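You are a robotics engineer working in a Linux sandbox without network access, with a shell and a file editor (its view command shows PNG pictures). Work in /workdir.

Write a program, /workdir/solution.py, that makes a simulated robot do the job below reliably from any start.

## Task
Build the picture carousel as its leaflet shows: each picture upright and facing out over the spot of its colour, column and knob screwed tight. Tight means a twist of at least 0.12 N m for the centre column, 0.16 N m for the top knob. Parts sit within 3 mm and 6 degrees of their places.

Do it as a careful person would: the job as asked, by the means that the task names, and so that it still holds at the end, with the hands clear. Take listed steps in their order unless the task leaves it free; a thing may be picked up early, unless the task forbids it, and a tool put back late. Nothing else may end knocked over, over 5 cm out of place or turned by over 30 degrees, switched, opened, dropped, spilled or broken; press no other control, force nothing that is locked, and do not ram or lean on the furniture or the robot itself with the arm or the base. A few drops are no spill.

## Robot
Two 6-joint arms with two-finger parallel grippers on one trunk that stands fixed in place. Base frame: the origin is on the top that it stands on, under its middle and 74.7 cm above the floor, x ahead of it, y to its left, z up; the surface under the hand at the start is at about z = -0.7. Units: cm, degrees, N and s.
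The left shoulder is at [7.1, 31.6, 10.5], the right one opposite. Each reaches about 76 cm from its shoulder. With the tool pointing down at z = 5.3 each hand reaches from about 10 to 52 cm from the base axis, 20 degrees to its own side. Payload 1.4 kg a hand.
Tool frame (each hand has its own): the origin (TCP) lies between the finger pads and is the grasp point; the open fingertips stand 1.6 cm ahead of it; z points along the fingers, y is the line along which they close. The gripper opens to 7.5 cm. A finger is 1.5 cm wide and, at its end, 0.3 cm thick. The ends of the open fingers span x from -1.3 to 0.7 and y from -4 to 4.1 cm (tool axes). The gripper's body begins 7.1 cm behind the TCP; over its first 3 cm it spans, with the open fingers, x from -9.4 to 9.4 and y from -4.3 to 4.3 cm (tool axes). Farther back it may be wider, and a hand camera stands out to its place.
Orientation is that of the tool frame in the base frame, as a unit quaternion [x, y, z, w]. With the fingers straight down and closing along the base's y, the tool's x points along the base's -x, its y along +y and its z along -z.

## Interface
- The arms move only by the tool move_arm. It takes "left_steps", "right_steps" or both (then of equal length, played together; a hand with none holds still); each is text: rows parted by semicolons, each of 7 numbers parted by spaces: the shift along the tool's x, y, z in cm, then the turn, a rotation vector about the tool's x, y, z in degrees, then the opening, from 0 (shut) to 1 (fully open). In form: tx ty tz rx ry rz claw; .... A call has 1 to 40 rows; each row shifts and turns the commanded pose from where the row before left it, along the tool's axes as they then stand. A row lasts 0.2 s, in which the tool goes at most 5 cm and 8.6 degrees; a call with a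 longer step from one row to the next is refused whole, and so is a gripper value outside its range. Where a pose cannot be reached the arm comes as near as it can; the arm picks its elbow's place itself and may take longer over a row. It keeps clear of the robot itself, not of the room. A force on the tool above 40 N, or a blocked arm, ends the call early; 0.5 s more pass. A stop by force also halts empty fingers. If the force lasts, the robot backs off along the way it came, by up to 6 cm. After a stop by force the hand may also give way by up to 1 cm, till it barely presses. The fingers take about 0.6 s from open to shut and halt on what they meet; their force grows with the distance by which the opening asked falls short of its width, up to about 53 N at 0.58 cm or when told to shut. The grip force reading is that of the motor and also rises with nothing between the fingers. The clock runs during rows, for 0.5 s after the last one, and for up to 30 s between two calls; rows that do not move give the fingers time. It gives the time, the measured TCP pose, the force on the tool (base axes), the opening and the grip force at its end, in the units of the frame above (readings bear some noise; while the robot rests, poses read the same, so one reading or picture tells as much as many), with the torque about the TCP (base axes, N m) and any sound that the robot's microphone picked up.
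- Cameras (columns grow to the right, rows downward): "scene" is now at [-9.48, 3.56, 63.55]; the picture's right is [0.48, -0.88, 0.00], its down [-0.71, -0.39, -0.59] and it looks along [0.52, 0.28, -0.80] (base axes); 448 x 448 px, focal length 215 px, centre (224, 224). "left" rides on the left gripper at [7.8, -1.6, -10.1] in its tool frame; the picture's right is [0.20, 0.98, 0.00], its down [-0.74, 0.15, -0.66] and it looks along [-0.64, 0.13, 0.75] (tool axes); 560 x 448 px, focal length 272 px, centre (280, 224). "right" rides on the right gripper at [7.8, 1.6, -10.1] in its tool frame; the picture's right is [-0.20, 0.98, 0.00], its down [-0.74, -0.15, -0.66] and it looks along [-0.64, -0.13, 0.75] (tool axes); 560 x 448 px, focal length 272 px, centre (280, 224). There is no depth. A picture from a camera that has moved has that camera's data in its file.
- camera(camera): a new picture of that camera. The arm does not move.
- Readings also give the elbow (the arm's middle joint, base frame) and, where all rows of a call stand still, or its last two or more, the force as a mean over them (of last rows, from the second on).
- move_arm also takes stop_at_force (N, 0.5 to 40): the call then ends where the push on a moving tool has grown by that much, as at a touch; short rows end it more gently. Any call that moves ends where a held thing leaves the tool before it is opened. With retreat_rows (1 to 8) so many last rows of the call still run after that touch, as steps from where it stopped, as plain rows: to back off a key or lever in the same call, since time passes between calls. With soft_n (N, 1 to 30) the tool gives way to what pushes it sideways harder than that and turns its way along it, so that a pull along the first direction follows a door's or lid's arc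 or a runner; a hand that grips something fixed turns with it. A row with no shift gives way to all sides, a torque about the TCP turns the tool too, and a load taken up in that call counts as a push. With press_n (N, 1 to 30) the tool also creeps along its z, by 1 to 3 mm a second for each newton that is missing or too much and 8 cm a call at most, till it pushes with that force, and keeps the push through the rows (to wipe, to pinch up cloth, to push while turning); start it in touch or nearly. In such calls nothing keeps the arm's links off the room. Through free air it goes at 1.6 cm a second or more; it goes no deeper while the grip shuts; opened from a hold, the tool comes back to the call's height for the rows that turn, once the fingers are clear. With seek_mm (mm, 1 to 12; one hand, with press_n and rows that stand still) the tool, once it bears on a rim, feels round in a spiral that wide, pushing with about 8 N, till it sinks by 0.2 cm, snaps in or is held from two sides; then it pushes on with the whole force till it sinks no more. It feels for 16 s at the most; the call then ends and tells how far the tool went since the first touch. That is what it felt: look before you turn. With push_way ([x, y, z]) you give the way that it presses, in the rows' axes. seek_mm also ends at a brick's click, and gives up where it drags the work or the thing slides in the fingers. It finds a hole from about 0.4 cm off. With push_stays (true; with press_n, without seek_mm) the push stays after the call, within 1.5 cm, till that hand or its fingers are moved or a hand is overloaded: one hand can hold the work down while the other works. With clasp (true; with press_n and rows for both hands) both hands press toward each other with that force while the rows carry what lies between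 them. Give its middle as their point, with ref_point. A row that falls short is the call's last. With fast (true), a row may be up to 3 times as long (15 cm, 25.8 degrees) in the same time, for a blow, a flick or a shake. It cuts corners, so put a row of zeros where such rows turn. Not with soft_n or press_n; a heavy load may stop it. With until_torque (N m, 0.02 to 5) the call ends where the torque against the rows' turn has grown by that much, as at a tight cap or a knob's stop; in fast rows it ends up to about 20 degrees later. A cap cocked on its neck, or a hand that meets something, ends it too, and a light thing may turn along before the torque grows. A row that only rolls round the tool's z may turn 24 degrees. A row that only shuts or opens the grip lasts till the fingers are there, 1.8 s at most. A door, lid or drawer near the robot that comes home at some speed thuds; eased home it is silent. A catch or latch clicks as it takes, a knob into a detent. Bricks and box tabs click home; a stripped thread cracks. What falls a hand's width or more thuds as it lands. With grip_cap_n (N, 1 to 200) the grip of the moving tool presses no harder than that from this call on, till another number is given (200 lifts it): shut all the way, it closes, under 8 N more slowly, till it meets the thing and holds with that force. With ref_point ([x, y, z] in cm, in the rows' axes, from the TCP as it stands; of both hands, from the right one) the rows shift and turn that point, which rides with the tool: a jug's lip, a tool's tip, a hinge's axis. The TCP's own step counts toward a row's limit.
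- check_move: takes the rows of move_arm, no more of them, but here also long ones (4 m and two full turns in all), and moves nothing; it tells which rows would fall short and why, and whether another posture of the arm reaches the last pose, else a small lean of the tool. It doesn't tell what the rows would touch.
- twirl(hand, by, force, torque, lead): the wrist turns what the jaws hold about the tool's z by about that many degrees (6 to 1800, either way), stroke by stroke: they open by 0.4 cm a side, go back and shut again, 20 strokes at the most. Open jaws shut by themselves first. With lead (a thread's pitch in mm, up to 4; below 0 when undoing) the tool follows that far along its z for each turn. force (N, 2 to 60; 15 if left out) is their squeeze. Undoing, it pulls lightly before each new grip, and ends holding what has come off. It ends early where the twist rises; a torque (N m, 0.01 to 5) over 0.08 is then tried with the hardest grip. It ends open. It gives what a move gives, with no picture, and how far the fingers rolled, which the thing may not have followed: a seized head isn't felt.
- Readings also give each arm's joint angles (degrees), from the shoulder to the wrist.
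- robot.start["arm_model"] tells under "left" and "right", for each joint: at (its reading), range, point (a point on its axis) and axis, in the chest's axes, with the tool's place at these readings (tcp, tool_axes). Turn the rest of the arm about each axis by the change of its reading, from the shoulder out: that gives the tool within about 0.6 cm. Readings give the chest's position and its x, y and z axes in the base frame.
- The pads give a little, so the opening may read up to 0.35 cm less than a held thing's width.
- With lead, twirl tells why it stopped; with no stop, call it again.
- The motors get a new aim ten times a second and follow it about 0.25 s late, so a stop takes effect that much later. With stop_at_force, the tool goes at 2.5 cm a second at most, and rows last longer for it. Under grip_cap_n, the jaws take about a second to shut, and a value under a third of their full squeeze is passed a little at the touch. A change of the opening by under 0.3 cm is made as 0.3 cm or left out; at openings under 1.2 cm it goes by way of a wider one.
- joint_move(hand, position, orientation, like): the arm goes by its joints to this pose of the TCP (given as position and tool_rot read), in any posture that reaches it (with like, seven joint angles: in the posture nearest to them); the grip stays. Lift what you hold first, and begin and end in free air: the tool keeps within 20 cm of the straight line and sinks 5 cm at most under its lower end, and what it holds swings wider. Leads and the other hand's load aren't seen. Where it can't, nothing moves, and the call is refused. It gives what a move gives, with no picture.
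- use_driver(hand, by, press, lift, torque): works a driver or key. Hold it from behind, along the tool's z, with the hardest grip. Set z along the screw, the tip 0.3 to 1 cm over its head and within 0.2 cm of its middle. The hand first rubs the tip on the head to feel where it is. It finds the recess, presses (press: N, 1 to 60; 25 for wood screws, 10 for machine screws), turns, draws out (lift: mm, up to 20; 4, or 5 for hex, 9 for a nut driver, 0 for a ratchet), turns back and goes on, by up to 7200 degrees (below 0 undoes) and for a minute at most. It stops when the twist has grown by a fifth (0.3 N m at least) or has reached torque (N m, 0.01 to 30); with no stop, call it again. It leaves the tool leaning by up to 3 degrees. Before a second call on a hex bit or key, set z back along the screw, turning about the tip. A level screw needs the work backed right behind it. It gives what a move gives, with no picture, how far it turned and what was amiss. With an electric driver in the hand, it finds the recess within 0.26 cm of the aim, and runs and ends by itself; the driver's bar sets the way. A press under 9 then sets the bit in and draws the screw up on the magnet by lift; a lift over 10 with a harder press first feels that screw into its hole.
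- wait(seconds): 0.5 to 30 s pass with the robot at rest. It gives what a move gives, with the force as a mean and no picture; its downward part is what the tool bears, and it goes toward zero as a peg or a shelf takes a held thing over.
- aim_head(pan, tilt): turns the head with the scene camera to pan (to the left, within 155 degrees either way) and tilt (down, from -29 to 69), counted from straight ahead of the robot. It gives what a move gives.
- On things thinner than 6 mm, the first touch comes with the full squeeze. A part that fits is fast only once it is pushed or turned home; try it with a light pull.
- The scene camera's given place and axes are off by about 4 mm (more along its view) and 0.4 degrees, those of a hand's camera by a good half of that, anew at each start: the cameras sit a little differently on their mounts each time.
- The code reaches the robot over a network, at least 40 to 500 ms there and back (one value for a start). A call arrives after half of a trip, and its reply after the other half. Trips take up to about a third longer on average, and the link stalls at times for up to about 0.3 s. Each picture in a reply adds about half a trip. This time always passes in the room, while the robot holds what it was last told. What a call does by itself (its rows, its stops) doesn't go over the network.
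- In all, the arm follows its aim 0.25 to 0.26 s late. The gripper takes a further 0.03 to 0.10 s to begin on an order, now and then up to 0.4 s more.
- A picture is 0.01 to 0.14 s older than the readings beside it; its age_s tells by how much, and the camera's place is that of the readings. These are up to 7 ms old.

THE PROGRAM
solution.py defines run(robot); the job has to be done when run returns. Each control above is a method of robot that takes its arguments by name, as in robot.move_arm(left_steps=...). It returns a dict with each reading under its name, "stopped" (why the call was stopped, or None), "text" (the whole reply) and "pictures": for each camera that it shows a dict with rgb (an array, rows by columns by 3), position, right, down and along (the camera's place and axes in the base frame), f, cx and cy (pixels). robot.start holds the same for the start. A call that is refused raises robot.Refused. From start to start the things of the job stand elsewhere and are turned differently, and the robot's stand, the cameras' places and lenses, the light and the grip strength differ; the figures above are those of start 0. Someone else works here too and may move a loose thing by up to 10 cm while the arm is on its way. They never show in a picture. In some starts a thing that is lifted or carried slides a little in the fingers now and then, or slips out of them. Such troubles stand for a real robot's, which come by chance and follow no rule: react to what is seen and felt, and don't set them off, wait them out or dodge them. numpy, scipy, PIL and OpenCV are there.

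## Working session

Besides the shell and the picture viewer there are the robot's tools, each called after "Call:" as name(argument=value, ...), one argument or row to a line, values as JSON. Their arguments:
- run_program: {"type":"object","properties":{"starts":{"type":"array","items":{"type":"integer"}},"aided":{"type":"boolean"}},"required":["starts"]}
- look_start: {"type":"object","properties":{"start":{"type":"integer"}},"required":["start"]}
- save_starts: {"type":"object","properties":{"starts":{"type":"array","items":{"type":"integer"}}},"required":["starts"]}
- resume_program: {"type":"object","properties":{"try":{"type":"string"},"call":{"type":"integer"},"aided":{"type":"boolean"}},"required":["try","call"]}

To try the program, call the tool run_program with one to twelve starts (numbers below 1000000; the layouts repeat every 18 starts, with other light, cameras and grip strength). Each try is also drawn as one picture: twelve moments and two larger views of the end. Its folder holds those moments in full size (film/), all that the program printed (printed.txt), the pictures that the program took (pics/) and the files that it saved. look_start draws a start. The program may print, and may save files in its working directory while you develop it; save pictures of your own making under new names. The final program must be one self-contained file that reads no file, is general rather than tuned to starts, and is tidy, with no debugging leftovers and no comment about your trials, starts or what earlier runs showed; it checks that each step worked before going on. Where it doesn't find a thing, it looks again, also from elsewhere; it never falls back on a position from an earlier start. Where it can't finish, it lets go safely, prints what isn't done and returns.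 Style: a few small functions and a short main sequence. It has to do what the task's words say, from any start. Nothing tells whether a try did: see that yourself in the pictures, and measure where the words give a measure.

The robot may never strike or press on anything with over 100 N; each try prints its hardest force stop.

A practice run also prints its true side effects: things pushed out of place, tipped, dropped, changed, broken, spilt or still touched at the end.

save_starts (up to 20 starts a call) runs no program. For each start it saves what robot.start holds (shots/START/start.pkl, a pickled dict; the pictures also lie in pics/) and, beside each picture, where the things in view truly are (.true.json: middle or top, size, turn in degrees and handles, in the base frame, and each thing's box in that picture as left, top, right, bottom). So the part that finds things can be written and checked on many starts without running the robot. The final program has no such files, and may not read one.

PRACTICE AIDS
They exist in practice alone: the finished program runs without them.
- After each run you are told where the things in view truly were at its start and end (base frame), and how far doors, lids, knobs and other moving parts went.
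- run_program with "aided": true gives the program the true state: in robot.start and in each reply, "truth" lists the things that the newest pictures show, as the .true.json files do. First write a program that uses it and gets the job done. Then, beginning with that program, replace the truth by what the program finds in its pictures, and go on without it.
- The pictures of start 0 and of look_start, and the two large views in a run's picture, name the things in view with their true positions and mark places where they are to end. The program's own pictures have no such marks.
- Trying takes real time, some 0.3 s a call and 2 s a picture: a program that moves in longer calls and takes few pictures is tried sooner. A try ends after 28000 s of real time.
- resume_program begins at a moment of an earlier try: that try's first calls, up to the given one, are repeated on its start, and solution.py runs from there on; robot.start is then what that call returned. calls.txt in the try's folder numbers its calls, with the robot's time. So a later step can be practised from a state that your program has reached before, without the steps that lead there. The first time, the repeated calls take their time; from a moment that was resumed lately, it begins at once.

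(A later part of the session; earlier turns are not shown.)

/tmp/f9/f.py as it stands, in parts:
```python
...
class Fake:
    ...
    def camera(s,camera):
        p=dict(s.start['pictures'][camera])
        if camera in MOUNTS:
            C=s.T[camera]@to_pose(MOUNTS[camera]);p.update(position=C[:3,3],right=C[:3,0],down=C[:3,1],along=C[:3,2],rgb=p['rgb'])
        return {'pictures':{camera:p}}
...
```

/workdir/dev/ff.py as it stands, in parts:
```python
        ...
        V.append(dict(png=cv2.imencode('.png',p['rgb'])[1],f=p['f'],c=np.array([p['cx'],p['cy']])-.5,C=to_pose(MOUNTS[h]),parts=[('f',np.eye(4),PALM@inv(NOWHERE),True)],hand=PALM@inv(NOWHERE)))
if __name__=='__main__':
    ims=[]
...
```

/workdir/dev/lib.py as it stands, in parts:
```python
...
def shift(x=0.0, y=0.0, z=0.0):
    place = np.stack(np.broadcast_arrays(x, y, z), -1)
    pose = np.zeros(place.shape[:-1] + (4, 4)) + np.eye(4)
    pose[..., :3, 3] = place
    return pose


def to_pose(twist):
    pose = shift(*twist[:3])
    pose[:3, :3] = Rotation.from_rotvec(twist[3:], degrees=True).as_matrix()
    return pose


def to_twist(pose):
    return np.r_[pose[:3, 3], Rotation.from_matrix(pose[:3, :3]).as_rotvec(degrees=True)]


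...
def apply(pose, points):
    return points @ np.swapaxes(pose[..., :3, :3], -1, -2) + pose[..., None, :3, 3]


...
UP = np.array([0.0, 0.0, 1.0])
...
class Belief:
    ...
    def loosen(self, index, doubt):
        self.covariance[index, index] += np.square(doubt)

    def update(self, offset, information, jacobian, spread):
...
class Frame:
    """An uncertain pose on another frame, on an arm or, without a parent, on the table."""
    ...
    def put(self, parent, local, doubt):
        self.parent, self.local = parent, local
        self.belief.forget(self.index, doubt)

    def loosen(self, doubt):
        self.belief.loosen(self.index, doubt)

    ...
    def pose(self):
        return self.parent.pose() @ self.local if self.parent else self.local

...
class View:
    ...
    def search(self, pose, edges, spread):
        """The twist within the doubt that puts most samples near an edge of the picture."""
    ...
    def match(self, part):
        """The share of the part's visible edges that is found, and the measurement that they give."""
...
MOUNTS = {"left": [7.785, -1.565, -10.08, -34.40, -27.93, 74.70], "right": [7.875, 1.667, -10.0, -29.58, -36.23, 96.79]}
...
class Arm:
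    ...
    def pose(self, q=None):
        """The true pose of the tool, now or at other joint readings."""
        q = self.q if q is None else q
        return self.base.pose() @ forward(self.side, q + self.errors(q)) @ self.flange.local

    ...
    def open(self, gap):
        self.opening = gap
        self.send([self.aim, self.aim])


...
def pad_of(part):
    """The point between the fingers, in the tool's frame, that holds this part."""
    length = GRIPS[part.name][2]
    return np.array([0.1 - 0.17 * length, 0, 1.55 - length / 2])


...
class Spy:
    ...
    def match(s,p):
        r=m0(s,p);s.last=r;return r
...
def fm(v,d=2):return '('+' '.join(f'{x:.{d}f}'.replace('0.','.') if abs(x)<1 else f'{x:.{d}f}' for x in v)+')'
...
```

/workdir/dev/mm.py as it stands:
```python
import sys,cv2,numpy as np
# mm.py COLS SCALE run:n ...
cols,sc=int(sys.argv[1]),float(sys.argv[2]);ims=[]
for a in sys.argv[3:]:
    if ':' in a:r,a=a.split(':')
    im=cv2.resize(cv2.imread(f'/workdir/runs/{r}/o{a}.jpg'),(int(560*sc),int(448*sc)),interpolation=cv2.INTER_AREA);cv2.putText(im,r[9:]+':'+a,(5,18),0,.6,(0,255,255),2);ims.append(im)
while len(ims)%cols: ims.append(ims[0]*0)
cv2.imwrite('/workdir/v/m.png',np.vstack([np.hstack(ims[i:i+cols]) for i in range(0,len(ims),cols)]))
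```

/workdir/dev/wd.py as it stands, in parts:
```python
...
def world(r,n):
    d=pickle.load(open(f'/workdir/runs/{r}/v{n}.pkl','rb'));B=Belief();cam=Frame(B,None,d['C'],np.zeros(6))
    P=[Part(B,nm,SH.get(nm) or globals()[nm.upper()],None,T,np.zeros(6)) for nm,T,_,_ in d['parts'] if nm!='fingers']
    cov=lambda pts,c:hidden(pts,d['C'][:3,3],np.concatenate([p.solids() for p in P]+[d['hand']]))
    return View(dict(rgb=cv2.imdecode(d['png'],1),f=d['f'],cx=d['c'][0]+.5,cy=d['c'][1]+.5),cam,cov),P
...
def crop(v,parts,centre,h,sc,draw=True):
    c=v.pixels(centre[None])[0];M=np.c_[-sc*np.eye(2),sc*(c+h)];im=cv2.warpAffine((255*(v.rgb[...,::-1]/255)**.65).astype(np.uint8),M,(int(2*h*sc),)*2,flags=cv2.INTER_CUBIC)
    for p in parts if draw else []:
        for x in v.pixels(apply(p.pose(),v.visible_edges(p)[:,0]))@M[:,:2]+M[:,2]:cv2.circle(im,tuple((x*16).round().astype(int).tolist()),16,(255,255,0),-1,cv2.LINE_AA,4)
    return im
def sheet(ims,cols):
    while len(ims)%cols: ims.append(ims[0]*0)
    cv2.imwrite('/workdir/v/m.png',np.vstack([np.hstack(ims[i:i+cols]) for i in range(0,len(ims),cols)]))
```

```bash
cd /workdir; cat dev/go.sh dev/e13.py dev/dbg0.py dev/s.sh dev/k.sh dev/wd.py; ls dev runs | head -150
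```

```text
# usage: go.sh e9 FAKESTART|- [RUN/checkpoint]
cd /workdir; sh dev/mk.sh; cat dev/lib.py dev/$1.py > solution.py
if [ -n "$3" ]; then python3 -c "
import zlib,base64;print('CHECK=',base64.b64encode(zlib.compress(open('/workdir/runs/$3.pkl','rb').read())))" >> solution.py; grep "SAVE $(basename $3) " runs/$(dirname $3)/out.txt; fi
if [ "$2" != - ]; then cd /tmp/f; (cat /workdir/solution.py /workdir/dev/fake.py; echo "DBG['log']=0;run(Fake($2))") > f.py; OMP_NUM_THREADS=1 python3 f.py; tail -n ${N:-3} out.txt | cut -c1-200; fi

job=run
@guarded
def run(robot):job(Spy(robot))
import pickle,sys,time
np.set_printoptions(precision=2,suppress=True,linewidth=200)
def overlay(view,parts,sc=1.5):
    im=cv2.resize((255*(view.rgb/255.)**.75).astype(np.uint8),None,fx=sc,fy=sc,interpolation=cv2.INTER_CUBIC)
    for p in parts:
        e=view.visible_edges(p)
        for u in view.project(apply(inv(view.camera.pose())@p.pose(),e[:,0])):
            cv2.circle(im,tuple((((u+.5)*sc-.5)*16).round().astype(int).tolist()),14,(0,255,255),-1,cv2.LINE_AA,4)
    return im
class Spy:
    def __init__(s,robot,n=0): s.r=robot;s.n=n;s.start=robot.start;s.Refused=robot.Refused;s.pics=0;s.truth=[];s.t=0
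    def __getattr__(s,k):
        if k.startswith('__'):raise AttributeError(k)
        f=getattr(s.r,k)
        def g(**kw):
            s.n+=1;r=f(**kw);s.t=r.get('time',s.t)
            if r.get('truth'):s.truth=r['truth'];s.watch()
            if k!='camera':
                for l in r['text'].split('\n'):
                    if l and not l.startswith(('time','left_','right_','chest','head')) and 'joints allow' not in l and 'stops so far' not in l:print('\n   !',k,l,end='')
            return r
        return g
    def watch(s):
        for t in s.truth:
            if 'centre' in t and not any(k in t['name'] for k in ('glide','grooved')) and any(k in t['name'] for k in ('carousel','turnt','small','rack','tray','collar','knob','column')) and (t['centre'][2]-t['size'][2]/2<1.5 or 'turnt' in t['name']):
                o=DBG.get(t['name']);n=np.r_[t['centre'],t['yaw'],t['tilt']]
                if o is None or norm((o-n)[:3])>.25 or abs(wrap(o-n)[3:]).max()>3.5:
                    if o is not None and DBG.get('held','?') not in t['name']:print(' MOVED',t['name'].replace('small ',''),fm((n-o)[:3],1),round(wrap(n[3]-o[3])),'tilt',int(n[4]),end='')
                    DBG[t['name']]=n
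    def __reduce__(s): return (int,())
DBG=dict(n=0)
def hook():
    sys.stdout=open('out.txt','w',buffering=1)
    i0,f0,m0=View.__init__,View.fit,View.match
    def init(s,*a):
        i0(s,*a);s.no=DBG['n'];DBG['n']+=1;s.done=[]
    def match(s,p):
        r=m0(s,p);s.last=r;return r
    def fit(s,p,*a):
        ok=f0(s,p,*a);s.done.append(p)
        tw=s.last[1][0] if s.last[1] else np.zeros(6)
        print(f'\n  #{s.no}' if len(s.done)==1 else ',',f'{p.name} {s.last[0]:.2f}{"" if ok else " NO"}',fm(tw,1) if ok and (norm(tw[:3])>.25 or norm(tw[3:])>1.5) else '',end='')
        if ok and s.camera.parent and DBG.get('log',1):
            P=[o for o in p.belief.owners if isinstance(o,Part)];s.good=getattr(s,'good',[])+p.family()
            pickle.dump(dict(png=cv2.imencode('.png',s.rgb)[1],f=s.focal,c=s.centre,C=s.camera.pose(),parts=[(o.name,o.pose(),o.solids(),o in s.good) for o in P],hand=s.camera.parent.solids()),open(f'v{s.no}.pkl','wb'))
        cv2.imwrite(f'o{s.no}.jpg',overlay(s,s.done)[::(1 if s.camera.parent is None else -1),::(1 if s.camera.parent is None else -1),::-1]);return ok
    View.__init__,View.fit,View.match=init,fit,match
    def wrapf(name,after):
        f=globals()[name]
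        def g(*a,**k):
            r=f(*a,**k);after(r,*a,**k);return r
        globals()[name]=g
    wrapf('landing',lambda r,arm,*a:print(f' m{r[1]:.1f}',end=''))
    wrapf('hold',lambda r,arm,p:DBG.update(held=p.name))
    wrapf('let_go',lambda *a,**k:DBG.update(held='?'))
    r0=reach
    def reach2(b,arm,p,g):
        print('\nTAKE',p.name,f't={b.robot.t} call={b.robot.n}',arm.name,'pitch',round(180-tilt_of(g)),arm.solve(p.pose()@g).round().astype(int).tolist(),end='');r0(b,arm,p,g)
    globals()['reach']=reach2
    o0=offer
    def offer2(b,arm,base,mouth,*a):
        DBG.update(b=b,base=base,mouth=mouth);q=o0(b,arm,base,mouth,*a);where('hover',arm);return q
    globals()['offer']=offer2
    for n in ('dip','feel','press'):wrapf(n,lambda r,arm,*a,n=n:where(n,arm))
    wrapf('watch',lambda r,b,arm,base:rel(b,arm.held,base))
    wrapf('mount',lambda r,b,p,base,*a,**k:(rel(b,p,base),print(' DEV',fm(to_twist(inv(DBG['mouth']@shift(0,0,-FITS[p.name][0]))@p.local)),end=''),save(b,f'c{b.robot.n}')))
    wrapf('slot',lambda r,b,p,*a:(b.look(b.arms[0]) and 0,save(b,f'c{b.robot.n}')) if 0 else save(b,f'c{b.robot.n}'))
    wrapf('grooves',lambda r,b,v,s:(print(' GRV',fm([*r[0][:2,3],yaw_of(r[0]),r[1]]),end=''),where('at',v.camera.parent)))
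    wrapf('get_ready',lambda r,b:save(b,'cal'))
    wrapf('seek',lambda r,b,p:print('\nSEEK',r,fm(p.pose()[:3,3]),end=''))
    wrapf('screw',lambda r,b,p,*a,**k:(rel(b,p,b.turntable),save(b,f'c{b.robot.n}')))
    wrapf('stroke',lambda r,arm,way,f:print(f' s{len(way)}/{f:.0f}/{arm.reply[arm.name+"_contact_force"][2]:.0f}:{r}',end=''))
    wrapf('tell_colours',lambda r,*a:print('\ncolours',[int(x) for x in r.values()],end=''))
    wrapf('turn_table',lambda r,b,d:print('\nTURNED',d,end=''))
    wrapf('height_over',lambda r,p,m:print(' ',fm((inv(m)@p.pose())[:3,3]),end='',sep=''))
    t0=Arm.trim
    def trim(s,goal,j):
        q=s.q.copy();t0(s,goal,j)
        if DBG.get('trim'):print('\n    want',fm(np.where(j,goal-q,0)),'got',fm(s.q-q),'lead',fm(s.aim-s.q),end='')
    Arm.trim=trim
    s0=Arm.get_in_step
    def gis(s):
        q=s.q.copy();s0(s)
        if abs(s.q-q).max()>1.2 or not s.in_step:print(' SYNC',s.in_step,fm(s.q-q,1),end='')
    Arm.get_in_step=gis
    wrapf('touch',lambda *a:print(' TOUCH',end=''))
    h0=View.hue
    View.hue=lambda s,p:(h:=h0(s,p),print(f' h{h:.0f}',end=''))[0]
    g0=grip
    def grip2(arm,p,*a,**k):
        T=inv(arm.pose())@p.pose();h=apply(inv(T),pad_of(p))[0,2];arm.held or print(' pad',h.round(2),fm((apply(T,h*UP)[0]-pad_of(p))[:2]),end='')
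        try:return g0(arm,p,*a,**k)
        finally:arm.held or print(' gap',arm.gap,end='')
    globals()['grip']=grip2
def true(b,p):
    c=apply(p.pose(),UP*(10.4 if p.name=='post' else 3 if p.name=='foot' else p.shape.edges[:,0,2].max())/2)[0]
    T=[t for t in b.robot.truth if p.name in t['name'] and 'centre' in t]
    if T:
        t=min(T,key=lambda t:norm(np.array(t['centre'])-c));print('\n   TRUE',p.name,t['centre'],t['yaw'],t['tilt'],t['foot_top_z'],'est',c,round(float(yaw_of(p.pose())),1),round(float(tilt_of(p.pose())),1),end='')
class Pk(pickle.Pickler):
    def persistent_id(s,o):
        if isinstance(o,type) and globals().get(o.__name__) is o and o.__module__==Pk.__module__:return o.__name__
        if isinstance(o,Shape):return [k for k,v in globals().items() if v is o][0]
class Unp(pickle.Unpickler):
    def persistent_load(s,n): return globals()[n]
def save(b,name,*extra):
    print('\nSAVE',name,'call',b.robot.n,'t',b.robot.t)
    with open(name+'.pkl','wb') as f:Pk(f).dump((b,b.robot.n,extra))
def restore(robot,path=None):
    import io,zlib,base64
    b,n,extra=Unp(open(path,'rb') if path else io.BytesIO(zlib.decompress(base64.b64decode(CHECK)))).load();b.robot=robot and Spy(robot,n)
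    for a in b.arms:a.robot=b.robot
    if hasattr(robot,'T') and type(robot).__name__=='Fake':robot.T={a.name:shift(6,30*a.side)@forward(a.side,a.aim) for a in b.arms}
    return b,extra
def guarded(f):
    def run(robot):
        import traceback
        hook()
        try:f(robot)
        except Exception:print(''.join(traceback.format_exc().splitlines(True)[-1:]),file=sys.stdout);traceback.print_exc(file=open('tb.txt','w'))
    return run
def fm(v,d=2):return '('+' '.join(f'{x:.{d}f}'.replace('0.','.') if abs(x)<1 else f'{x:.{d}f}' for x in v)+')'
def where(tag,arm):
    t=to_twist(inv(DBG['base'].pose()@DBG['mouth'])@arm.held.pose())
    print('\n  ' if tag in('hover','press') else '',tag,fm(t[:3]),fm(t[3:],0),'F',round(arm.reply[arm.name+'_contact_force'][2]),end='')
def truth_of(b,p):
    h=dict(post=10.4,foot=3,turntable=4.5).get(p.name,p.shape.edges[:,0,2].max());c=apply(p.pose(),UP*h/2)[0]
    T=[t for t in b.robot.truth if p.name in t['name'] and 'centre' in t and ('rack' in p.name)==('rack' in t['name'])]
    return c,min(T,key=lambda t:norm(np.array(t['centre'])-c),default=None)
def rel(b,p,base):
    (c,t),(c0,t0)=truth_of(b,p),truth_of(b,base)
    t0=DBG[base]=t0 or DBG.get(base)
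    if t and t0 and norm(t['centre']-c)<3:print(' ERR',fm(c-c0-t['centre']+t0['centre']),'z',round(t['centre'][2]-t['size'][2]/2-t0['centre'][2]+t0['size'][2]/2,2),'tilt',t['tilt'],t0['tilt'],end='')
for d in /workdir/runs/$1*; do echo "$(basename $d): $(grep -oE 'TAKE [a-z]+|Trying again.*|[A-Za-z]*Error.*|Trouble.*|Refused.*| ! .*' $d/out.txt | sed -E 's/TAKE (....)[a-z]*/\1/; s/Trying again, since the/~/' | cut -c1-110 | uniq -c | sed -E 's/^ *1 //; s/^ +//' | tr '\n' ' ')"; done
# k.sh RUN FROM : key lines of the log
sed -n "/$2/,/${3:-zzzz}/p" /workdir/runs/$1/out.txt | grep -E 'TAKE|pad |hover|press|DEV|Try|TURNED|SYNC|colours|!|Trouble' | sed -E 's/^ *#([0-9]+).* pad/#\1 pad/; s/^ *#([0-9]+).* ERR(.*DEV)/#\1 ERR\2/; s/ t=[0-9.]+//; s/ \[.*\]//; s/ MOVED turntable \([^)]*\)/ T/g; s/ tilt 0( |$)/ /g; s/hover.*dip/dip/; s/(\([^)]*\)) \1 feel \1/\1/; s/\([^)]*\) \([^)]*\) (F -?[0-9]+) (\([^)]*\) \([-0-9 ]*\)) F -?[0-9]+/\2 \1/; s/ +/ /g' | tr '\n' ' ' | sed -E 's/TAKE/\n/g; s/ +/ /g' | cut -c1-${W:-600}
from lib import *
import re
SH={'post rack':POST_RACK,'picture rack':PICTURE_RACK,'fingers':OPEN_FINGERS}
def world(r,n):
    d=pickle.load(open(f'/workdir/runs/{r}/v{n}.pkl','rb'));B=Belief();cam=Frame(B,None,d['C'],np.zeros(6))
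    P=[Part(B,nm,SH.get(nm) or globals()[nm.upper()],None,T,np.zeros(6)) for nm,T,_,_ in d['parts'] if nm!='fingers']
    cov=lambda pts,c:hidden(pts,d['C'][:3,3],np.concatenate([p.solids() for p in P]+[d['hand']]))
    return View(dict(rgb=cv2.imdecode(d['png'],1),f=d['f'],cx=d['c'][0]+.5,cy=d['c'][1]+.5),cam,cov),P
def hovers(r,name='picture'):
    L=open(f'/workdir/runs/{r}/out.txt').read().split('\n')
    return [(int(re.search(r'#(\d+)',a)[1]),b) for a,b in zip(L,L[1:]) if 'hover' in b and name in a and '#' in a]
def crop(v,parts,centre,h,sc,draw=True):
    c=v.pixels(centre[None])[0];M=np.c_[-sc*np.eye(2),sc*(c+h)];im=cv2.warpAffine((255*(v.rgb[...,::-1]/255)**.65).astype(np.uint8),M,(int(2*h*sc),)*2,flags=cv2.INTER_CUBIC)
    for p in parts if draw else []:
        for x in v.pixels(apply(p.pose(),v.visible_edges(p)[:,0]))@M[:,:2]+M[:,2]:cv2.circle(im,tuple((x*16).round().astype(int).tolist()),16,(255,255,0),-1,cv2.LINE_AA,4)
    return im
def sheet(ims,cols):
    while len(ims)%cols: ims.append(ims[0]*0)
    cv2.imwrite('/workdir/v/m.png',np.vstack([np.hstack(ims[i:i+cols]) for i in range(0,len(ims),cols)]))
dev:
base0.py
c_parts_old.py
cal.pkl
cal1.py
cal2.pkl
cal2.py
crop.py
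dbg0.py
e1.py
e10.py
e11.py
e12.py
e13.py
e14.py
e15.py
e2.py
e3.py
e4.py
e5.py
e6.py
e7.py
e8.py
e9.py
fake.py
ff.py
ff2.py
ff3.py
fitshape.py
fk.sh
fs2.py
g1.py
g2.py
g3.py
go.sh
k.sh
lib.py
mk.sh
mm.py
mont.py
o.sh
raw.py
rep.py
s.sh
sl.py
src_032
sub.py
sv.py
sv2.py
sv3.py
sv4.py
t.py
tr.py
vis0.py
wd.py
zoom.py

runs:
002_start1
003_start0
004_start0
005_start0
005_start1
005_start18
006_start0
006_start18
007_start0
008_start10
008_start14
008_start32
009_start2
010_start10
010_start16
012_start1
012_start10
012_start7
013_start1
013_start10
014_start1
014_start10
015_start1
016_start1
016_start10
017_start10
017_start7
018_start10
018_start7
019_start10
019_start7
020_start10
020_start7
021_start10
022_start10
023_start10
024_start10
025_start1
025_start14
025_start4
025_start48
025_start7
025_start9
026_start1
026_start10
026_start14
026_start4
026_start48
026_start7
027_start14
028_start14
029_start1
030_start1
030_start10
030_start14
030_start4
030_start48
030_start7
031_start14
032_start1
032_start2
032_start3
032_start4
032_start48
032_start5
032_start6
032_start7
033_start108
033_start109
033_start110
033_start111
033_start112
033_start114
033_start116
033_start119
033_start121
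033_start124
033_start125
```

```bash
cd /workdir; sh dev/s.sh 033 | cut -c1-700; echo; W=900 sh dev/k.sh 033_start110 'TAKE post' | head -8
```

```text
033_start108: 3 glid turn colu 6 post colu pict 2 ~ picture has slipped. colu pict 3 ~ picture has slipped. colu pict 3 ~ picture has slipped. colu pict 4 ~ picture has slipped. 
033_start109: 3 glid turn colu 6 post pict 4 ~ picture has slipped. 
033_start110: 3 glid turn colu 3 post ~ turntable is not where it was. ! move_arm the left upper arm leant on something, up to 9 N ~ turntable is not where it was. ~ post is not where it was. post ~ post is not where it was. post 
033_start111: 3 glid turn colu 6 post ~ post rack is not where it was. ! move_arm left hand out of reach, approached as far as the arm can: row 5 (row 5: the arm would meet the oth 3  ! move_arm right hand out of reach, approached as far as the arm can: row 2 (row 2: the arm would meet the ot 
033_start112: glid ~ foot is not where it was. ~re is no clear way for the left arm. 2 glid turn ~re is no clear way for the left arm. turn colu ~ column does not go in. ~ left hand could not be lined up. ~ column does not go in. ~ column has slipped. 
033_start114: 2 glid 3 ~ glide does not go in. glid turn colu 6 post 2 colu pict ~ picture has slipped. colu pict 4 ~ picture has slipped. 
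033_start116: 3 glid turn colu 6 post colu pict 4 ~ picture has slipped. 
033_start119: 2 glid ~ glide is not where it was. 2 glid turn colu 6 post colu pict 4 ~ picture has slipped. 
033_start121: 3 glid turn colu 6 post colu pict 4 ~ picture has slipped. 
033_start124: 3 glid turn colu 6 post 2 colu pict 4 ~ picture has slipped. 
033_start125: 3 glid turn colu 6 post colu pict 4 ~ picture has slipped. 


 post call=222 left pitch 5 #64 pad 8.6 (-.13 .05) gap 1.81 dip (-.08 -.09 -1.02) (-1 2 0) F 2 press (-.02 -.10 -1.10) (-1 2 -0) F 7 (-.02 -.10 -.10) #69 ERR (.10 -.00 -.04) z 0.75 0 DEV (-.00 .01 -.04 .08 .20 1.08) 
 post call=247 left pitch 10 #72 pad 8.6 (-.20 -.01) gap 1.87 dip (-.08 -.09 -1.08) (-2 0 0) F 1 T -2 tilt 4 press (-.10 -.06 -1.18) (-2 0 0) F 5 (-.10 -.06 -.18) T 0 #77 ERR (-.03 .12 -.01) z 0.75 0 DEV (-.01 -.00 -.01 -.19 .01 .73) 
 post call=272 left pitch 10 #80 pad 8.65 (-.03 -.03) gap 1.87 dip (.09 .05 -.37) (-1 0 -0) F 3 (.09 .05 -.37) (.16 .01 -.40) (.04 .01 -.33) (.09 .12 -.38) (-.04 .00 -.32) (.06 .22 -.36) (.01 -.26 -.33) (.02 .23 -.41) feel (.02 .23 -.41) (0 -0 0) F 4 T -1 tilt 5 #85 turntable 0.21 NO Trying again, since the turntable is not where it was. ! move_arm the left upper arm leant on something, up to 9 N #93 turntable 0.19 NO Trying again, since the turntable is not where it was. dip (.37 -.08 -.54) (-1 0 -0) F 2 press (.34 -.13 -.63) (-1 0 -0) F 6 (.34 -.13 .37) press (.34 -.16 -.74) (-1 0 -0) F 7 (.34 -.16 .26) press (.40 -.16 -.83) (-1 0 -0) F 11 (.40 -.16 .17) T 4 tilt 2 #105 turntable 0.44 (.0 -.1 .0 -.0 -.1 4.7), post 0.14 NO Trying again, since the post is not where it was. 
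 post call=371 left pitch 10 #107 turntable 0.45 , post 0.13 NO Trying again, since the post is not where it was. 
 post call=380 left pitch 10 
```

```bash
cd /workdir; sed -n '/TAKE picture/,$p' runs/033_start108/out.txt | head -40 | cut -c1-420
```

```text
TAKE picture t=711.6 call=397 left pitch 15 [61, 44, 52, 68, 83, -39]
  #117 picture rack 0.73 , picture 0.71  m3.4 m1.6 m1.0 m0.6
  #118 picture rack 0.74 , picture 0.73  m0.7
  #119 picture rack 0.70 , picture 0.72  pad 7.47 (.06 .02) gap 0.21
  #120 picture 0.79 
  #121 turntable 0.65 , picture 0.78  ERR (.00 -.09 .12) z 12.95 tilt 5 0
  #122 turntable 0.65 , picture 0.79  ERR (-.00 -.09 .14) z 12.95 tilt 5 0, post 0.63 , post 0.69  GRV (.00 .01 -.25 .08) at (-.65 -.20 2.67) (-0 -6 -1) F 1 m2.7 m1.2 m1.4 m0.4
  #123 turntable 0.62 , picture 0.72  ERR (-.02 -.03 .17) z 11.05 tilt 1 0, post 0.69 , post 0.64  GRV (-.04 .00 -.12 .08) at (-.15 .02 .78) (0 -2 -0) F 1 m0.4
   hover (-.15 .02 .78) (0 -2 -0) F 1 dip (-.03 -.03 -1.36) (0 3 -0) F -1 (-.03 -.03 -1.36)
  #124 turntable 0.63 , picture 0.70  ERR (-.01 -.07 .09) z 5.55 tilt 1 0, post 0.62 , post 0.65  GRV (-.14 .03 .67 -.15) at (.02 .05 -4.81) (0 0 0) F 2
  #125 turntable 0.62 , picture 0.00 NO Trying again, since the picture has slipped.

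  #126 picture rack 0.70 , turntable 0.55 , roof 0.70 , post rack 0.78 , tray 0.77 (-.2 -.2 .4 -.1 -.1 -.2)
  #127 turntable 0.62 , picture 0.78  ERR (-.04 -.00 .18) z 12.85 tilt 5 0
  #128 turntable 0.63 , picture 0.79  ERR (-.05 .00 .19) z 12.85 tilt 5 0, post 0.67 , post 0.67  GRV (-.03 .01 -.00 .02) at (-.57 .04 2.62) (-1 -6 -0) F 1 m1.3 m2.0 m1.1 m1.0 m0.5
  #129 turntable 0.63 , picture 0.69  ERR (-.06 .01 .08) z 11.25 tilt 1 0, post 0.68 , post 0.65  GRV (-.03 -.02 .02 .03) at (-.17 .10 .88) (0 -2 0) F 0 m1.7 m1.4 m2.3 m0.6
  #130 turntable 0.63 , picture 0.80  ERR (-.06 -.03 .18) z 11.25 tilt 2 0, post 0.69 , post 0.67  GRV (-.03 .00 -.14 .06) at (-.14 -.03 .99) (-0 -3 -0) F -1 m0.3
   hover (-.14 -.03 .99) (-0 -3 -0) F -1 dip (.01 -.08 -1.36) (-0 3 -0) F -2 (.01 -.08 -1.36)
  #131 turntable 0.64 , picture 0.73  ERR (-.03 -.03 .09) z 5.45 tilt 1 0, post 0.69 (.2 -.0 .2 -.1 .2 -.1), post 0.64  GRV (-.12 -.01 -.06 .16) at (-.09 -.03 -4.91) (-0 0 0) F 2
  #132 turntable 0.64 , picture 0.00 NO Trying again, since the picture has slipped.

  #133 picture rack 0.70 , turntable 0.54 , roof 0.69 , post rack 0.79 , tray 0.76 (-.2 -.1 .3 -.0 -.1 .0)
  #134 turntable 0.62 , picture 0.76  ERR (-.10 .07 .48) z 12.55 tilt 5 0
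  #135 turntable 0.63 , picture 0.79  ERR (-.11 .08 .47) z 12.55 tilt 5 0, post 0.58 (-.0 .0 -.0 .0 -1.9 -.0), post 0.69  GRV (.13 .01 -.16 .36) at (-.88 -.20 2.58) (-1 -5 -0) F 1 m4.4 m0.8
  #136 turntable 0.63 , picture 0.76  ERR (-.04 .09 .38) z 10.95 tilt 2 0, post 0.73 , post 0.70  GRV (.07 .01 -.14 .26) at (.04 -.04 .88) (-0 -2 -0) F -2 m0.6
   hover (.04 -.04 .88) (-0 -2 -0) F -2 dip (.19 -.22 -1.24) (-0 3 -1) F 0 (.19 -.22 -1.24)
  #137 turntable 0.63 , picture 0.71  ERR (-.00 .00 .36) z 5.35 tilt 1 0, post 0.78 , post 0.63 (.0 -.0 .1 2.9 1.7 .1) GRV (-.20 -.01 -.09 .76) at (.13 -.11 -4.74) (-0 0 0) F 1 (.13 -.11 3.96)
  #138 turntable 0.61 , picture 0.81  ERR (-.07 .02 .34) z 11.25 tilt 1 0, post 0.68 (.3 .0 .6 -.0 -1.8 .2), post 0.70  GRV (.11 .00 -.13 .38) at (-.15 -.12 1.13) (-0 0 0) F -3 m2.3 m0.9 m1.1 m0.7
  #139 turntable 0.64 , picture 0.80  ERR (-.05 .10 .29) z 11.05 tilt 2 0, post 0.69 (.2 .0 .4 -.1 -2.3 .1), post 0.70  GRV (.15 .00 -.28 .49) at (-.02 -.06 .90) (-0 -2 0) F 2 m0.8
   hover (-.02 -.06 .90) (-0 -2 0) F 2 dip (.14 .01 -1.24) (-0 3 0) F -2 (.14 .01 -1.24)
  #140 turntable 0.64 , picture 0.67  ERR (.01 .03 .28) z 5.35 tilt 1 0, post 0.72 , post 0.63  GRV (.08 .01 .07 .23) at (-.13 -.05 -4.82) (-0 0 0) F 2
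  #141 turntable 0.62 , picture 0.77  ERR (-.05 .02 .26) z 1.75 tilt 1 0, post 0.66 , post 0.63 (.0 -.0 .1 2.0 1.3 .2) GRV (-.22 -.03 -.14 .38) at (-.13 -.04 -8.44) (0 -1 0) F 3
   press (-.02 -.06 -8.41) (-0 -1 0) F 2 (-.02 -.06 .29)
SAVE c483 call 483 t 895.5

TAKE column t=895.5 call=483 left pitch 5 [44, 0, 105, 68, 93, 22]
  #142 turntable 0.66 , column 0.74  m2.1 m1.9 m0.4
  #143 turntable 0.68 , column 0.76  m0.2
  #144 turntable 0.62 , column 0.68  pad 5.71 (-.11 -.00) gap 2.1 MOVED turntable (.0 .0 .0) -60 tilt 0
  #145 turntable 0.62 (-.1 -.1 .0 -.0 .1 1.6)
```

```bash
cd /workdir; sed -n '/TAKE post t=.* call=272/,/#87/p' runs/033_start110/out.txt | cut -c1-330; cat dev/sl.py; python3 dev/sl.py 033; python3 dev/mm.py 2 0.8 033_start110:81 83 
```

```text
TAKE post t=543.0 call=272 left pitch 10 [-21, 14, 95, 58, 89, 12]
  #78 post rack 0.72 , post 0.82  m2.0 m1.0 m0.2
  #79 post rack 0.70 , post 0.79  m0.3
  #80 post rack 0.69 , post 0.75  pad 8.65 (-.03 -.03) gap 1.87
  #81 post 0.76 
  #82 turntable 0.59 , post 0.59 (-.0 -.2 .2 -.3 .4 .5) ERR (.03 -.05 .68) z 3.35 tilt 3 0
  #83 turntable 0.58 , post 0.62 (-.0 -.3 .2 -.6 .2 .3) ERR (-.04 -.02 .72) z 3.35 tilt 3 0 m6.3 m1.0 m0.5
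  #84 turntable 0.57 , post 0.58 (.0 -.2 .3 -.6 .1 .2) ERR (-.06 .02 .77) z 1.95 tilt 2 0 m0.7
   hover (.16 .17 .96) (2 -1 0) F 2 dip (.09 .05 -.37) (-1 0 -0) F 3 (.09 .05 -.37) (.16 .01 -.40) (.04 .01 -.33) (.09 .12 -.38) (-.04 .00 -.32) (.06 .22 -.36) (.01 -.26 -.33) (.02 .23 -.41) feel (.02 .23 -.41) (0 -0 0) F 4 MOVED turntable (.5 -.3 .7) -1 tilt 5
  #85 turntable 0.21 NO Trying again, since the turntable is not where it was.
 MOVED turntable (-.2 .3 9.3) 0 tilt 5 MOVED turntable (-49.2 44.4 -8.9) 144 tilt 4
  #86 picture rack 0.79 , turntable 0.13 NO , roof 0.71 (-.1 -.2 .2 .0 -.0 -.0), post rack 0.74 , tray 0.83 (-.1 .0 .4 -.1 -.1 .3)
  #87 turntable 0.08 NO 
import re,glob,sys,numpy as np
for f in sorted(glob.glob(f'/workdir/runs/{sys.argv[1]}*/out.txt')):
    held=name=None;cnt=0;o=[]
    for l in open(f):
        if l.startswith('TAKE'):name=l.split()[1];held=None
        if held:
            m=re.search(r'#(\d+).*'+held+r' [01]\.\d+ \(([^)]*)\)',l)
            if m:
                t=np.array(m[2].split(),float)
                if np.linalg.norm(t[:3])>.45 or np.linalg.norm(t[3:5])>4:o.append(f'#{m[1]} {held} ({m[2]})')
            if 'DEV' in l or 'TURNED' in l or l.startswith('SAVE'):held=None
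        if ' gap ' in l:held=name;cnt+=1
    if cnt>3:print(f.split('/')[3],cnt,'; '.join(o[:4]))
033_start108 19 #156 picture (-.6 -.0 -.6 .1 2.9 -.1)
033_start109 12 
033_start110 8 #101 post (-.0 1.2 -.6 6.9 -.0 -.4)
033_start111 10 #47 turntable (.4 -.2 .0 -4.9 -8.1 .8)
033_start112 5 #62 column (.7 .2 -.0 .5 -4.8 .0); #66 column (-1.3 -.0 .6 -.3 7.6 -.1)
033_start114 16 #186 picture (-.7 -.1 -.0 -.5 4.9 .2); #239 picture (-.3 -.1 -1.1 -.7 3.1 -.7)
033_start116 13 
033_start119 13 
033_start121 13 
033_start124 14 
033_start125 13 
```

View /workdir/v/m.png

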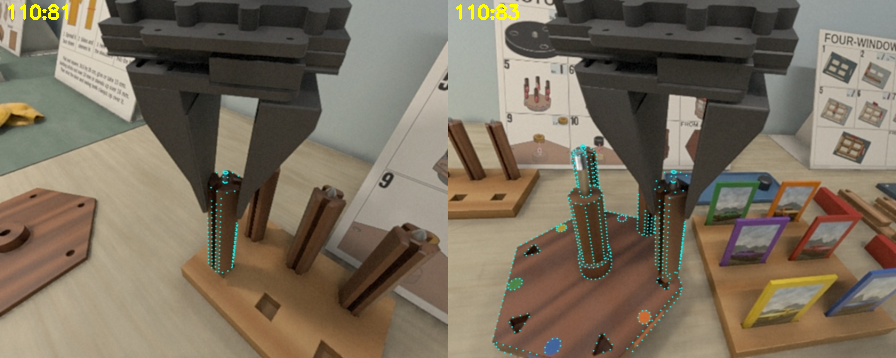

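```bash
cd /workdir/dev; cat > hs.py <<'E'
from wd import *
import glob,sys
def heldviews(pat,names):
    for f in sorted(glob.glob(f'/workdir/runs/{pat}/out.txt')):
        held=None;first=0
        for l in open(f):
            if l.startswith('TAKE'):name=l.split()[1];held=None
            if 'DEV' in l or 'TURNED' in l or l.startswith('SAVE'):held=None
            if held in names and 'ERR' in l and (m:=re.search(r'#(\d+).*ERR \(([^)]*)\)',l)):
                first+=1
                yield f.split('/')[3],int(m[1]),held,np.array(m[2].split(),float),first
            if ' gap ' in l:held=name;first=0
def setup(r,n,name):
    v,P=world(r,n);C=v.camera.pose();best=None
    for m in MOUNTS.values():
        T=C@inv(to_pose(m))
        for p in P:
            if p.name==name:
                G=T@shift(*pad_of(p));d=norm((inv(p.pose())@G)[:2,3])
                if best is None or d<best[0]:best=d,G,p
    _,G,p=best
    g=Frame(p.belief,None,G,[0.05,0.03,0.06,0.3,0.5,1]);p.put(g,inv(G)@p.pose(),np.zeros(6))
    return v,p,g,P
if __name__=='__main__':
  for r,n,name,err,k in heldviews(sys.argv[1],sys.argv[2:]):
    if k>1:continue
    try:v,p,g,P=setup(r,n,name)
    except FileNotFoundError:continue
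    s0,m0=v.match(p);g.loosen([0.3,0,0.5,0.5,6,1]);s1,m1=v.match(p);T=p.pose();p.belief.update(*m1)
    print(r[-6:],n,name,fm(err),f'{s0:.2f} {s1-s0:+.2f}',fm(m0[0][:3]),fm(to_twist(inv(T)@p.pose())[:3]))
E
python3 hs.py '03[23]*' post > /tmp/hs.txt; wc -l /tmp/hs.txt; sort -k8 -g -r /tmp/hs.txt | head -14; echo; awk '{z=$6;gsub(/\)/,"",z); if (z>0.3||z<-0.3) print}' /tmp/hs.txt | head -0; python3 - <<'E'
import re,numpy as np
R=[[np.array(x.split(),float) for x in re.findall(r'\(([^)]*)\)',l)] for l in open('/tmp/hs.txt')]
R=np.array(R);print('ERR z',R[:,0,2].mean(),R[:,0,2].std(),'after upset',(R[:,0,2]+R[:,2,2]).mean(),(R[:,0,2]+R[:,2,2]).std(),'calm twist z',R[:,1,2].mean(),R[:,1,2].std())
print(np.sort(R[:,0,2]).round(2)[[0,1,2,3,-4,-3,-2,-1]])
E
```

```text
92 /tmp/hs.txt
start5 82 post (-.02 .17 .32) 0.60 +0.06 (.07 .05 -.13) (.20 .14 -.38)
art110 82 post (.03 -.05 .68) 0.62 +0.06 (-.01 -.25 .18) (.02 -.53 -.42)
art119 75 post (.01 -.04 -.01) 0.65 +0.02 (.00 -.02 .03) (-.00 -.03 .07)
tart48 94 post (-.14 -.10 .09) 0.67 +0.01 (.00 -.03 .04) (-.00 -.02 .07)
tart48 78 post (-.03 -.05 .07) 0.68 +0.01 (-.07 -.02 -.04) (-.07 -.04 -.07)
start7 98 post (-.02 -.03 .04) 0.77 +0.01 (-.01 -.00 .02) (-.01 -.01 .05)
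start3 98 post (-.08 .11 -.05) 0.64 +0.01 (-.03 -.01 .04) (-.02 .01 .04)
start3 89 post (-.06 .04 .02) 0.77 +0.01 (-.01 -.02 .03) (-.01 -.01 .03)
start2 98 post (.00 -.02 -.05) 0.73 +0.01 (.00 -.03 .05) (-.00 .00 .08)
start2 74 post (-.02 .13 .01) 0.67 +0.01 (-.01 -.01 .02) (.11 .07 .04)
start1 96 post (.02 -.03 .03) 0.69 +0.01 (.02 -.11 .11) (.02 -.11 .15)
art125 92 post (-.10 .06 -.01) 0.67 +0.01 (.00 -.04 .06) (.00 -.05 .09)
art124 66 post (-.00 -.02 .11) 0.70 +0.01 (.01 -.00 -.01) (-.02 -.02 -.02)
art119 91 post (-.11 -.02 .06) 0.72 +0.01 (.00 -.06 .07) (.00 -.07 .11)

ERR z 0.048586956521739146 0.09036858729114954 after upset 0.06532608695652174 0.07229846181171674 calm twist z 0.021956521739130434 0.045114326521260614
[-0.07 -0.07 -0.06 -0.06  0.17  0.2   0.32  0.68]
```

```bash
cd /workdir/dev; python3 - <<'E'
from hs import *
ims=[]
for r,n in (('033_start110',81),('033_start110',82),('033_start110',84)):
    v,p,g,P=setup(r,n,'post');c=apply(p.pose(),5.5*UP)[0]
    ims.append(crop(v,[p],c,80,2.6,False))
    T=p.pose();g.loosen([0.3,0,0.8,0.5,6,1]);s,m=v.match(p);p.belief.update(*m);print(s,to_twist(inv(T)@p.pose()))
    ims.append(crop(v,[p],c,80,2.6))
    for z in (-.4,-.7,-1):
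        v,p,g,P=setup(r,n,'post');p.local=p.local@shift(0,0,z);s,m=v.match(p);print('  ',z,round(s,2),m[0])
sheet(ims[::2]+ims[1::2],3)
E
```

```text
0.764859643294798 [ 0.01 -0.04  0.06  0.14 -0.01  0.19]
   -0.4 0.67 [-0.    0.02  0.02  0.28  0.03  0.  ]
   -0.7 0.68 [ 0.   -0.03  0.08  0.04  0.    0.17]
   -1 0.65 [-0.01  0.    0.13  0.23  0.12  0.03]
0.6851087665347 [ 0.01 -0.52 -0.43 -2.94 -0.    1.13]
   -0.4 0.67 [-0.01 -0.28  0.05 -0.74  0.19  0.61]
   -0.7 0.68 [-0.   -0.33  0.35 -0.88  0.2   0.72]
   -1 0.64 [-0.01 -0.25  0.1  -0.37  0.18  0.57]
0.6786956592339206 [ 0.02 -0.3  -0.57 -1.98 -0.12  0.28]
   -0.4 0.67 [ 0.02 -0.25 -0.09 -0.99 -0.01  0.42]
   -0.7 0.69 [ 0.02 -0.28  0.22 -1.11 -0.01  0.5 ]
   -1 0.6 [ 0.   -0.09 -0.    0.12  0.12  0.  ]
```

View /workdir/v/m.png

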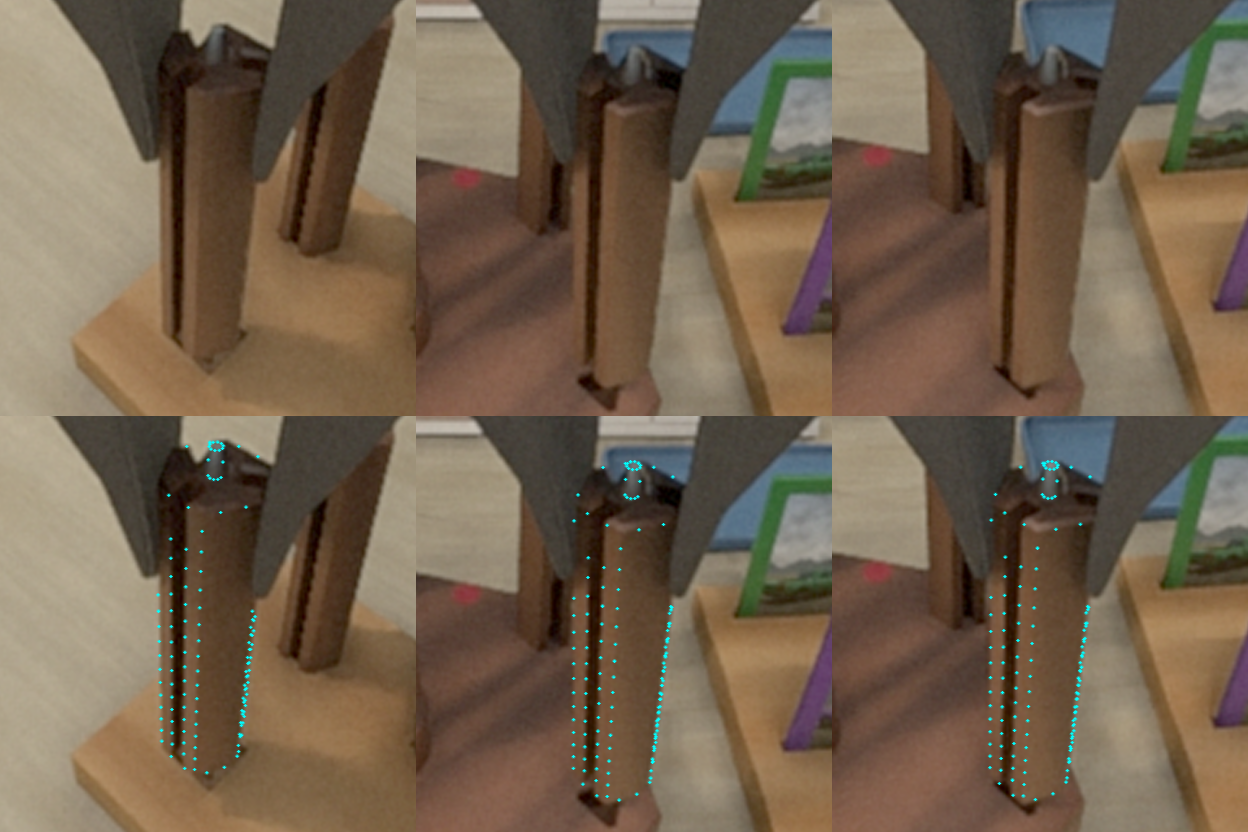

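```bash
cd /workdir/dev; for p in column picture glide turntable "roof collar knob"; do python3 hs.py '03[0123]*' $p > /tmp/hs.txt; echo "== $p $(wc -l < /tmp/hs.txt)"; sort -k8 -g -r /tmp/hs.txt | head -6; python3 - <<'E'
import re,numpy as np
R=[[np.array(x.split(),float) for x in re.findall(r'\(([^)]*)\)',l)] for l in open('/tmp/hs.txt')]
R=np.array(R);print('ERR z %.2f %.2f after upset %.2f %.2f'%(R[:,0,2].mean(),R[:,0,2].std(),(R[:,0,2]+R[:,2,2]).mean(),(R[:,0,2]+R[:,2,2]).std()),np.sort(R[:,0,2]).round(2)[[0,1,2,-3,-2,-1]],'xy',np.sort(np.linalg.norm(R[:,0,:2],axis=1)).round(2)[-5:])
E
done
```

```text
== column 1
tart14 56 column (-.02 .06 -.02) 0.61 +0.01 (-.01 .01 .01) (.00 .01 .00)
== picture 64
tart14 139 picture (-.24 -.05 -.23) 0.81 +0.08 (.12 -.04 .03) (.37 -.06 .08)
start7 136 picture (-.08 .14 -.07) 0.74 +0.08 (.06 -.00 -.03) (.72 .13 -.20)
tart48 178 picture (-.01 -.01 .49) 0.70 +0.05 (.03 -.00 -.05) (-.47 -.09 -.54)
tart48 165 picture (.00 -.16 -.03) 0.71 +0.05 (-.03 -.02 -.02) (-.00 -.01 -.25)
start5 179 picture (-.06 -.23 .08) 0.72 +0.05 (.04 -.03 -.03) (.27 -.05 -.20)
start2 179 picture (.08 -.29 -.10) 0.75 +0.05 (-.06 -.02 .01) (-.19 -.03 .02)
ERR z 0.01 0.11 after upset -0.06 0.21 [-0.23 -0.22 -0.16  0.23  0.24  0.49] xy [0.26 0.26 0.29 0.3  0.34]
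== glide 74
tart48 19 glide (.06 .01 -.05) 0.57 +0.27 (.07 .01 -.06) (-.07 -.03 .03)
start7 29 glide (-.04 -.09 .10) 0.63 +0.23 (.07 .04 -.08) (-.07 .01 .02)
tart48 27 glide (-.01 -.07 .03) 0.59 +0.20 (.07 .01 -.07) (-.05 -.03 -.00)
art121 22 glide (-.01 .03 .04) 0.59 +0.20 (.07 .03 -.08) (-.07 .00 .01)
start2 39 glide (.01 -.20 .09) 0.57 +0.19 (.02 .03 -.03) (-.03 -.01 -.01)
start2 29 glide (-.13 .12 .10) 0.53 +0.18 (.02 -.05 -.07) (-.11 .03 .04)
ERR z 0.05 0.09 after upset 0.01 0.13 [-0.16 -0.12 -0.1   0.19  0.19  0.27] xy [0.24 0.25 0.27 0.28 0.32]
== turntable 23
tart48 48 turntable (.17 .08 .06) 0.76 -0.00 (-.01 .00 .01) (-.01 .00 .01)
tart14 45 turntable (.02 .07 -.03) 0.74 -0.00 (-.00 -.00 .00) (-.00 .00 .00)
tart10 45 turntable (-.01 -.11 .00) 0.72 -0.00 (-.00 -.00 .00) (-.00 -.00 .00)
start7 46 turntable (-.13 -.09 -.05) 0.74 -0.00 (-.00 .00 -.00) (-.00 .00 -.00)
start7 46 turntable (-.09 -.07 -.02) 0.74 +0.00 (-.00 .00 .00) (-.00 .00 .00)
start5 45 turntable (-.02 -.09 .01) 0.75 +0.00 (-.01 .01 -.06) (-.01 .01 -.07)
ERR z 0.03 0.06 after upset 0.02 0.06 [-0.08 -0.05 -0.05  0.11  0.12  0.17] xy [0.17 0.18 0.19 0.2  0.21]
== roof collar knob 11
tart10 209 collar (-.26 -.36 .08) 0.88 +0.07 (.09 .01 -.08) (.29 .04 -.25)
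start5 214 collar (-.15 -.19 .23) 0.87 +0.05 (.09 .02 -.08) (.26 .05 -.23)
start3 197 collar (-.09 -.35 -.48) 0.95 +0.03 (.08 .04 -.07) (.18 .08 -.15)
start7 202 collar (-.20 -.16 -.32) 0.88 +0.01 (.05 .03 -.06) (.12 .04 -.11)
tart48 201 roof (.21 .02 -.13) 0.75 -0.00 (-.01 .01 -.01) (-.00 .01 -.01)
tart10 194 roof (.02 -.05 .05) 0.76 +0.00 (.00 -.00 .00) (-.00 -.00 .00)
ERR z -0.10 0.19 after upset -0.18 0.18 [-0.48 -0.32 -0.21  0.05  0.08  0.23] xy [0.36 0.44 0.51 0.63 0.69]Traceback (most recent call last):
  File "<stdin>", line 3, in <module>
IndexError: index 1 is out of bounds for axis 0 with size 1
```

```bash
cd /workdir/dev; sed -n '/TAKE glide/,/TAKE turn/p' ../runs/033_start114/out.txt | sed -n '9,24p' | cut -c1-260; python3 - <<'E'
from hs import *
ims=[]
L=[(r,n) for r,n,nm,e,k in heldviews('033_start114',['glide'])]
print(L[:8])
for r,n in [('033_start121',22),('032_start2',39)]+[L[i] for i in (0,3,5,8)]:
    v,p,g,P=setup(r,n,'glide');c=apply(p.pose(),.5*UP)[0]
    ims.append(crop(v,[p],c,25,4,False));ims.append(crop(v,[p],c,25,4));s0=v.match(p)[0]
    T=p.pose();G=g.pose();g.loosen([0.3,0,0.5,0.5,6,1]);s,m=v.match(p);p.belief.update(*m);print(n,round(s0,2),round(s,2),to_twist(inv(T)@p.pose()),to_twist(inv(G)@g.pose()))
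    ims.append(crop(v,[p],c,25,4))
sheet(ims[::3]+ims[1::3]+ims[2::3],6)
E
```

```text
   hover (.03 .04 .95) (1 -1 2) F 2 dip (-.11 -.04 -.41) (0 1 2) F 1 (-.11 -.04 -.41) (-.11 -.04 -.41) feel (-.11 -.04 -.41) (0 1 2) F 1
  #25 foot 0.75 , glide 0.91  (-.02 -.01 .11) ERR (-.02 -.04 .02) z 1.25 tilt 0 0 DEV (-.02 -.01 .11 .25 -.62 -.00)
SAVE c68 call 68 t 146.7

TAKE glide t=146.7 call=68 left pitch 25 [47, 54, 48, 50, 80, -17]
  #26 tray 0.58 , glide 0.79  m8.5 m1.5 m2.7 m1.8 m0.9
  #27 tray 0.72 , glide 0.84  m0.7
  #28 tray 0.63 , glide 0.79  pad 0.9 (.03 -.02) gap 1.24
  #29 glide 0.59 
  #30 foot 0.68 , glide 0.71  ERR (-.28 .15 .15) z 4.65 tilt 12 0
  #31 foot 0.68 , glide 0.76  ERR (-.28 .13 .16) z 4.65 tilt 12 0 m1.5 m1.4 m0.6
  #32 foot 0.63 , glide 0.78  ERR (-.33 .16 .10) z 2.45 tilt 9 0 m0.9
   hover (.05 -.02 .59) (-1 -0 2) F 0 dip (-.04 .09 .18) (0 0 2) F 5 (-.04 .09 .18) (-.01 .07 .20) (.07 -.08 .26) (.12 -.02 .20) (.05 -.10 .22) (.15 -.04 .23) (-.20 -.42 .23) (-.01 -.11 .21) feel (-.01 -.11 .21) (-1 -0 0) F 4
  #33 foot 0.64 , glide 0.68  ERR (-.38 .16 .09) z 2.95 tilt 7 0 m1.8 m1.8 m0.3
  #34 foot 0.66 , glide 0.57  ERR (-.35 .21 .13) z 3.45 tilt 8 0 m1.0
   hover (.18 -.42 1.63) (-2 -1 -0) F -1 dip (-.05 -.16 .13) (0 0 -0) F 5 (-.05 -.16 .13) (-.00 -.13 .16) (-.03 -.20 .20) (.05 -.14 .16) (-.04 -.24 .17) (.04 -.10 .16) (-.09 -.35 .16) (-.07 -.01 .16) feel (-.07 -.01 .16) (-0 -0 -0) F 4
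[('033_start114', 22), ('033_start114', 23), ('033_start114', 24), ('033_start114', 30), ('033_start114', 31), ('033_start114', 32), ('033_start114', 33), ('033_start114', 34)]
22 0.59 0.79 [-0.07  0.    0.01 -1.17  9.21  0.47] [-0.02  0.01  0.01  0.03  9.3   0.05]
39 0.57 0.76 [-0.03 -0.01 -0.01 -5.72  5.76 -0.06] [-0.09  0.01  0.04 -0.02  8.12  0.04]
22 0.72 0.73 [ 0.05  0.03 -0.06 -0.64  1.01  0.03] [-0.06 -0.    0.08  0.03  1.19 -0.04]
30 0.75 0.75 [ 0.24 -0.25 -0.16 -4.66 -5.59  1.09] [-0.06 -0.01  0.33  0.16 -7.36  0.07]
32 0.74 0.79 [-0.2   0.19  0.13  0.58  0.69 -0.21] [ 0.17 -0.   -0.24  0.    0.92  0.05]
35 0.76 0.78 [-0.1   0.11  0.09  0.7   0.85 -0.18] [ 0.07  0.   -0.15 -0.02  1.12 -0.01]
```

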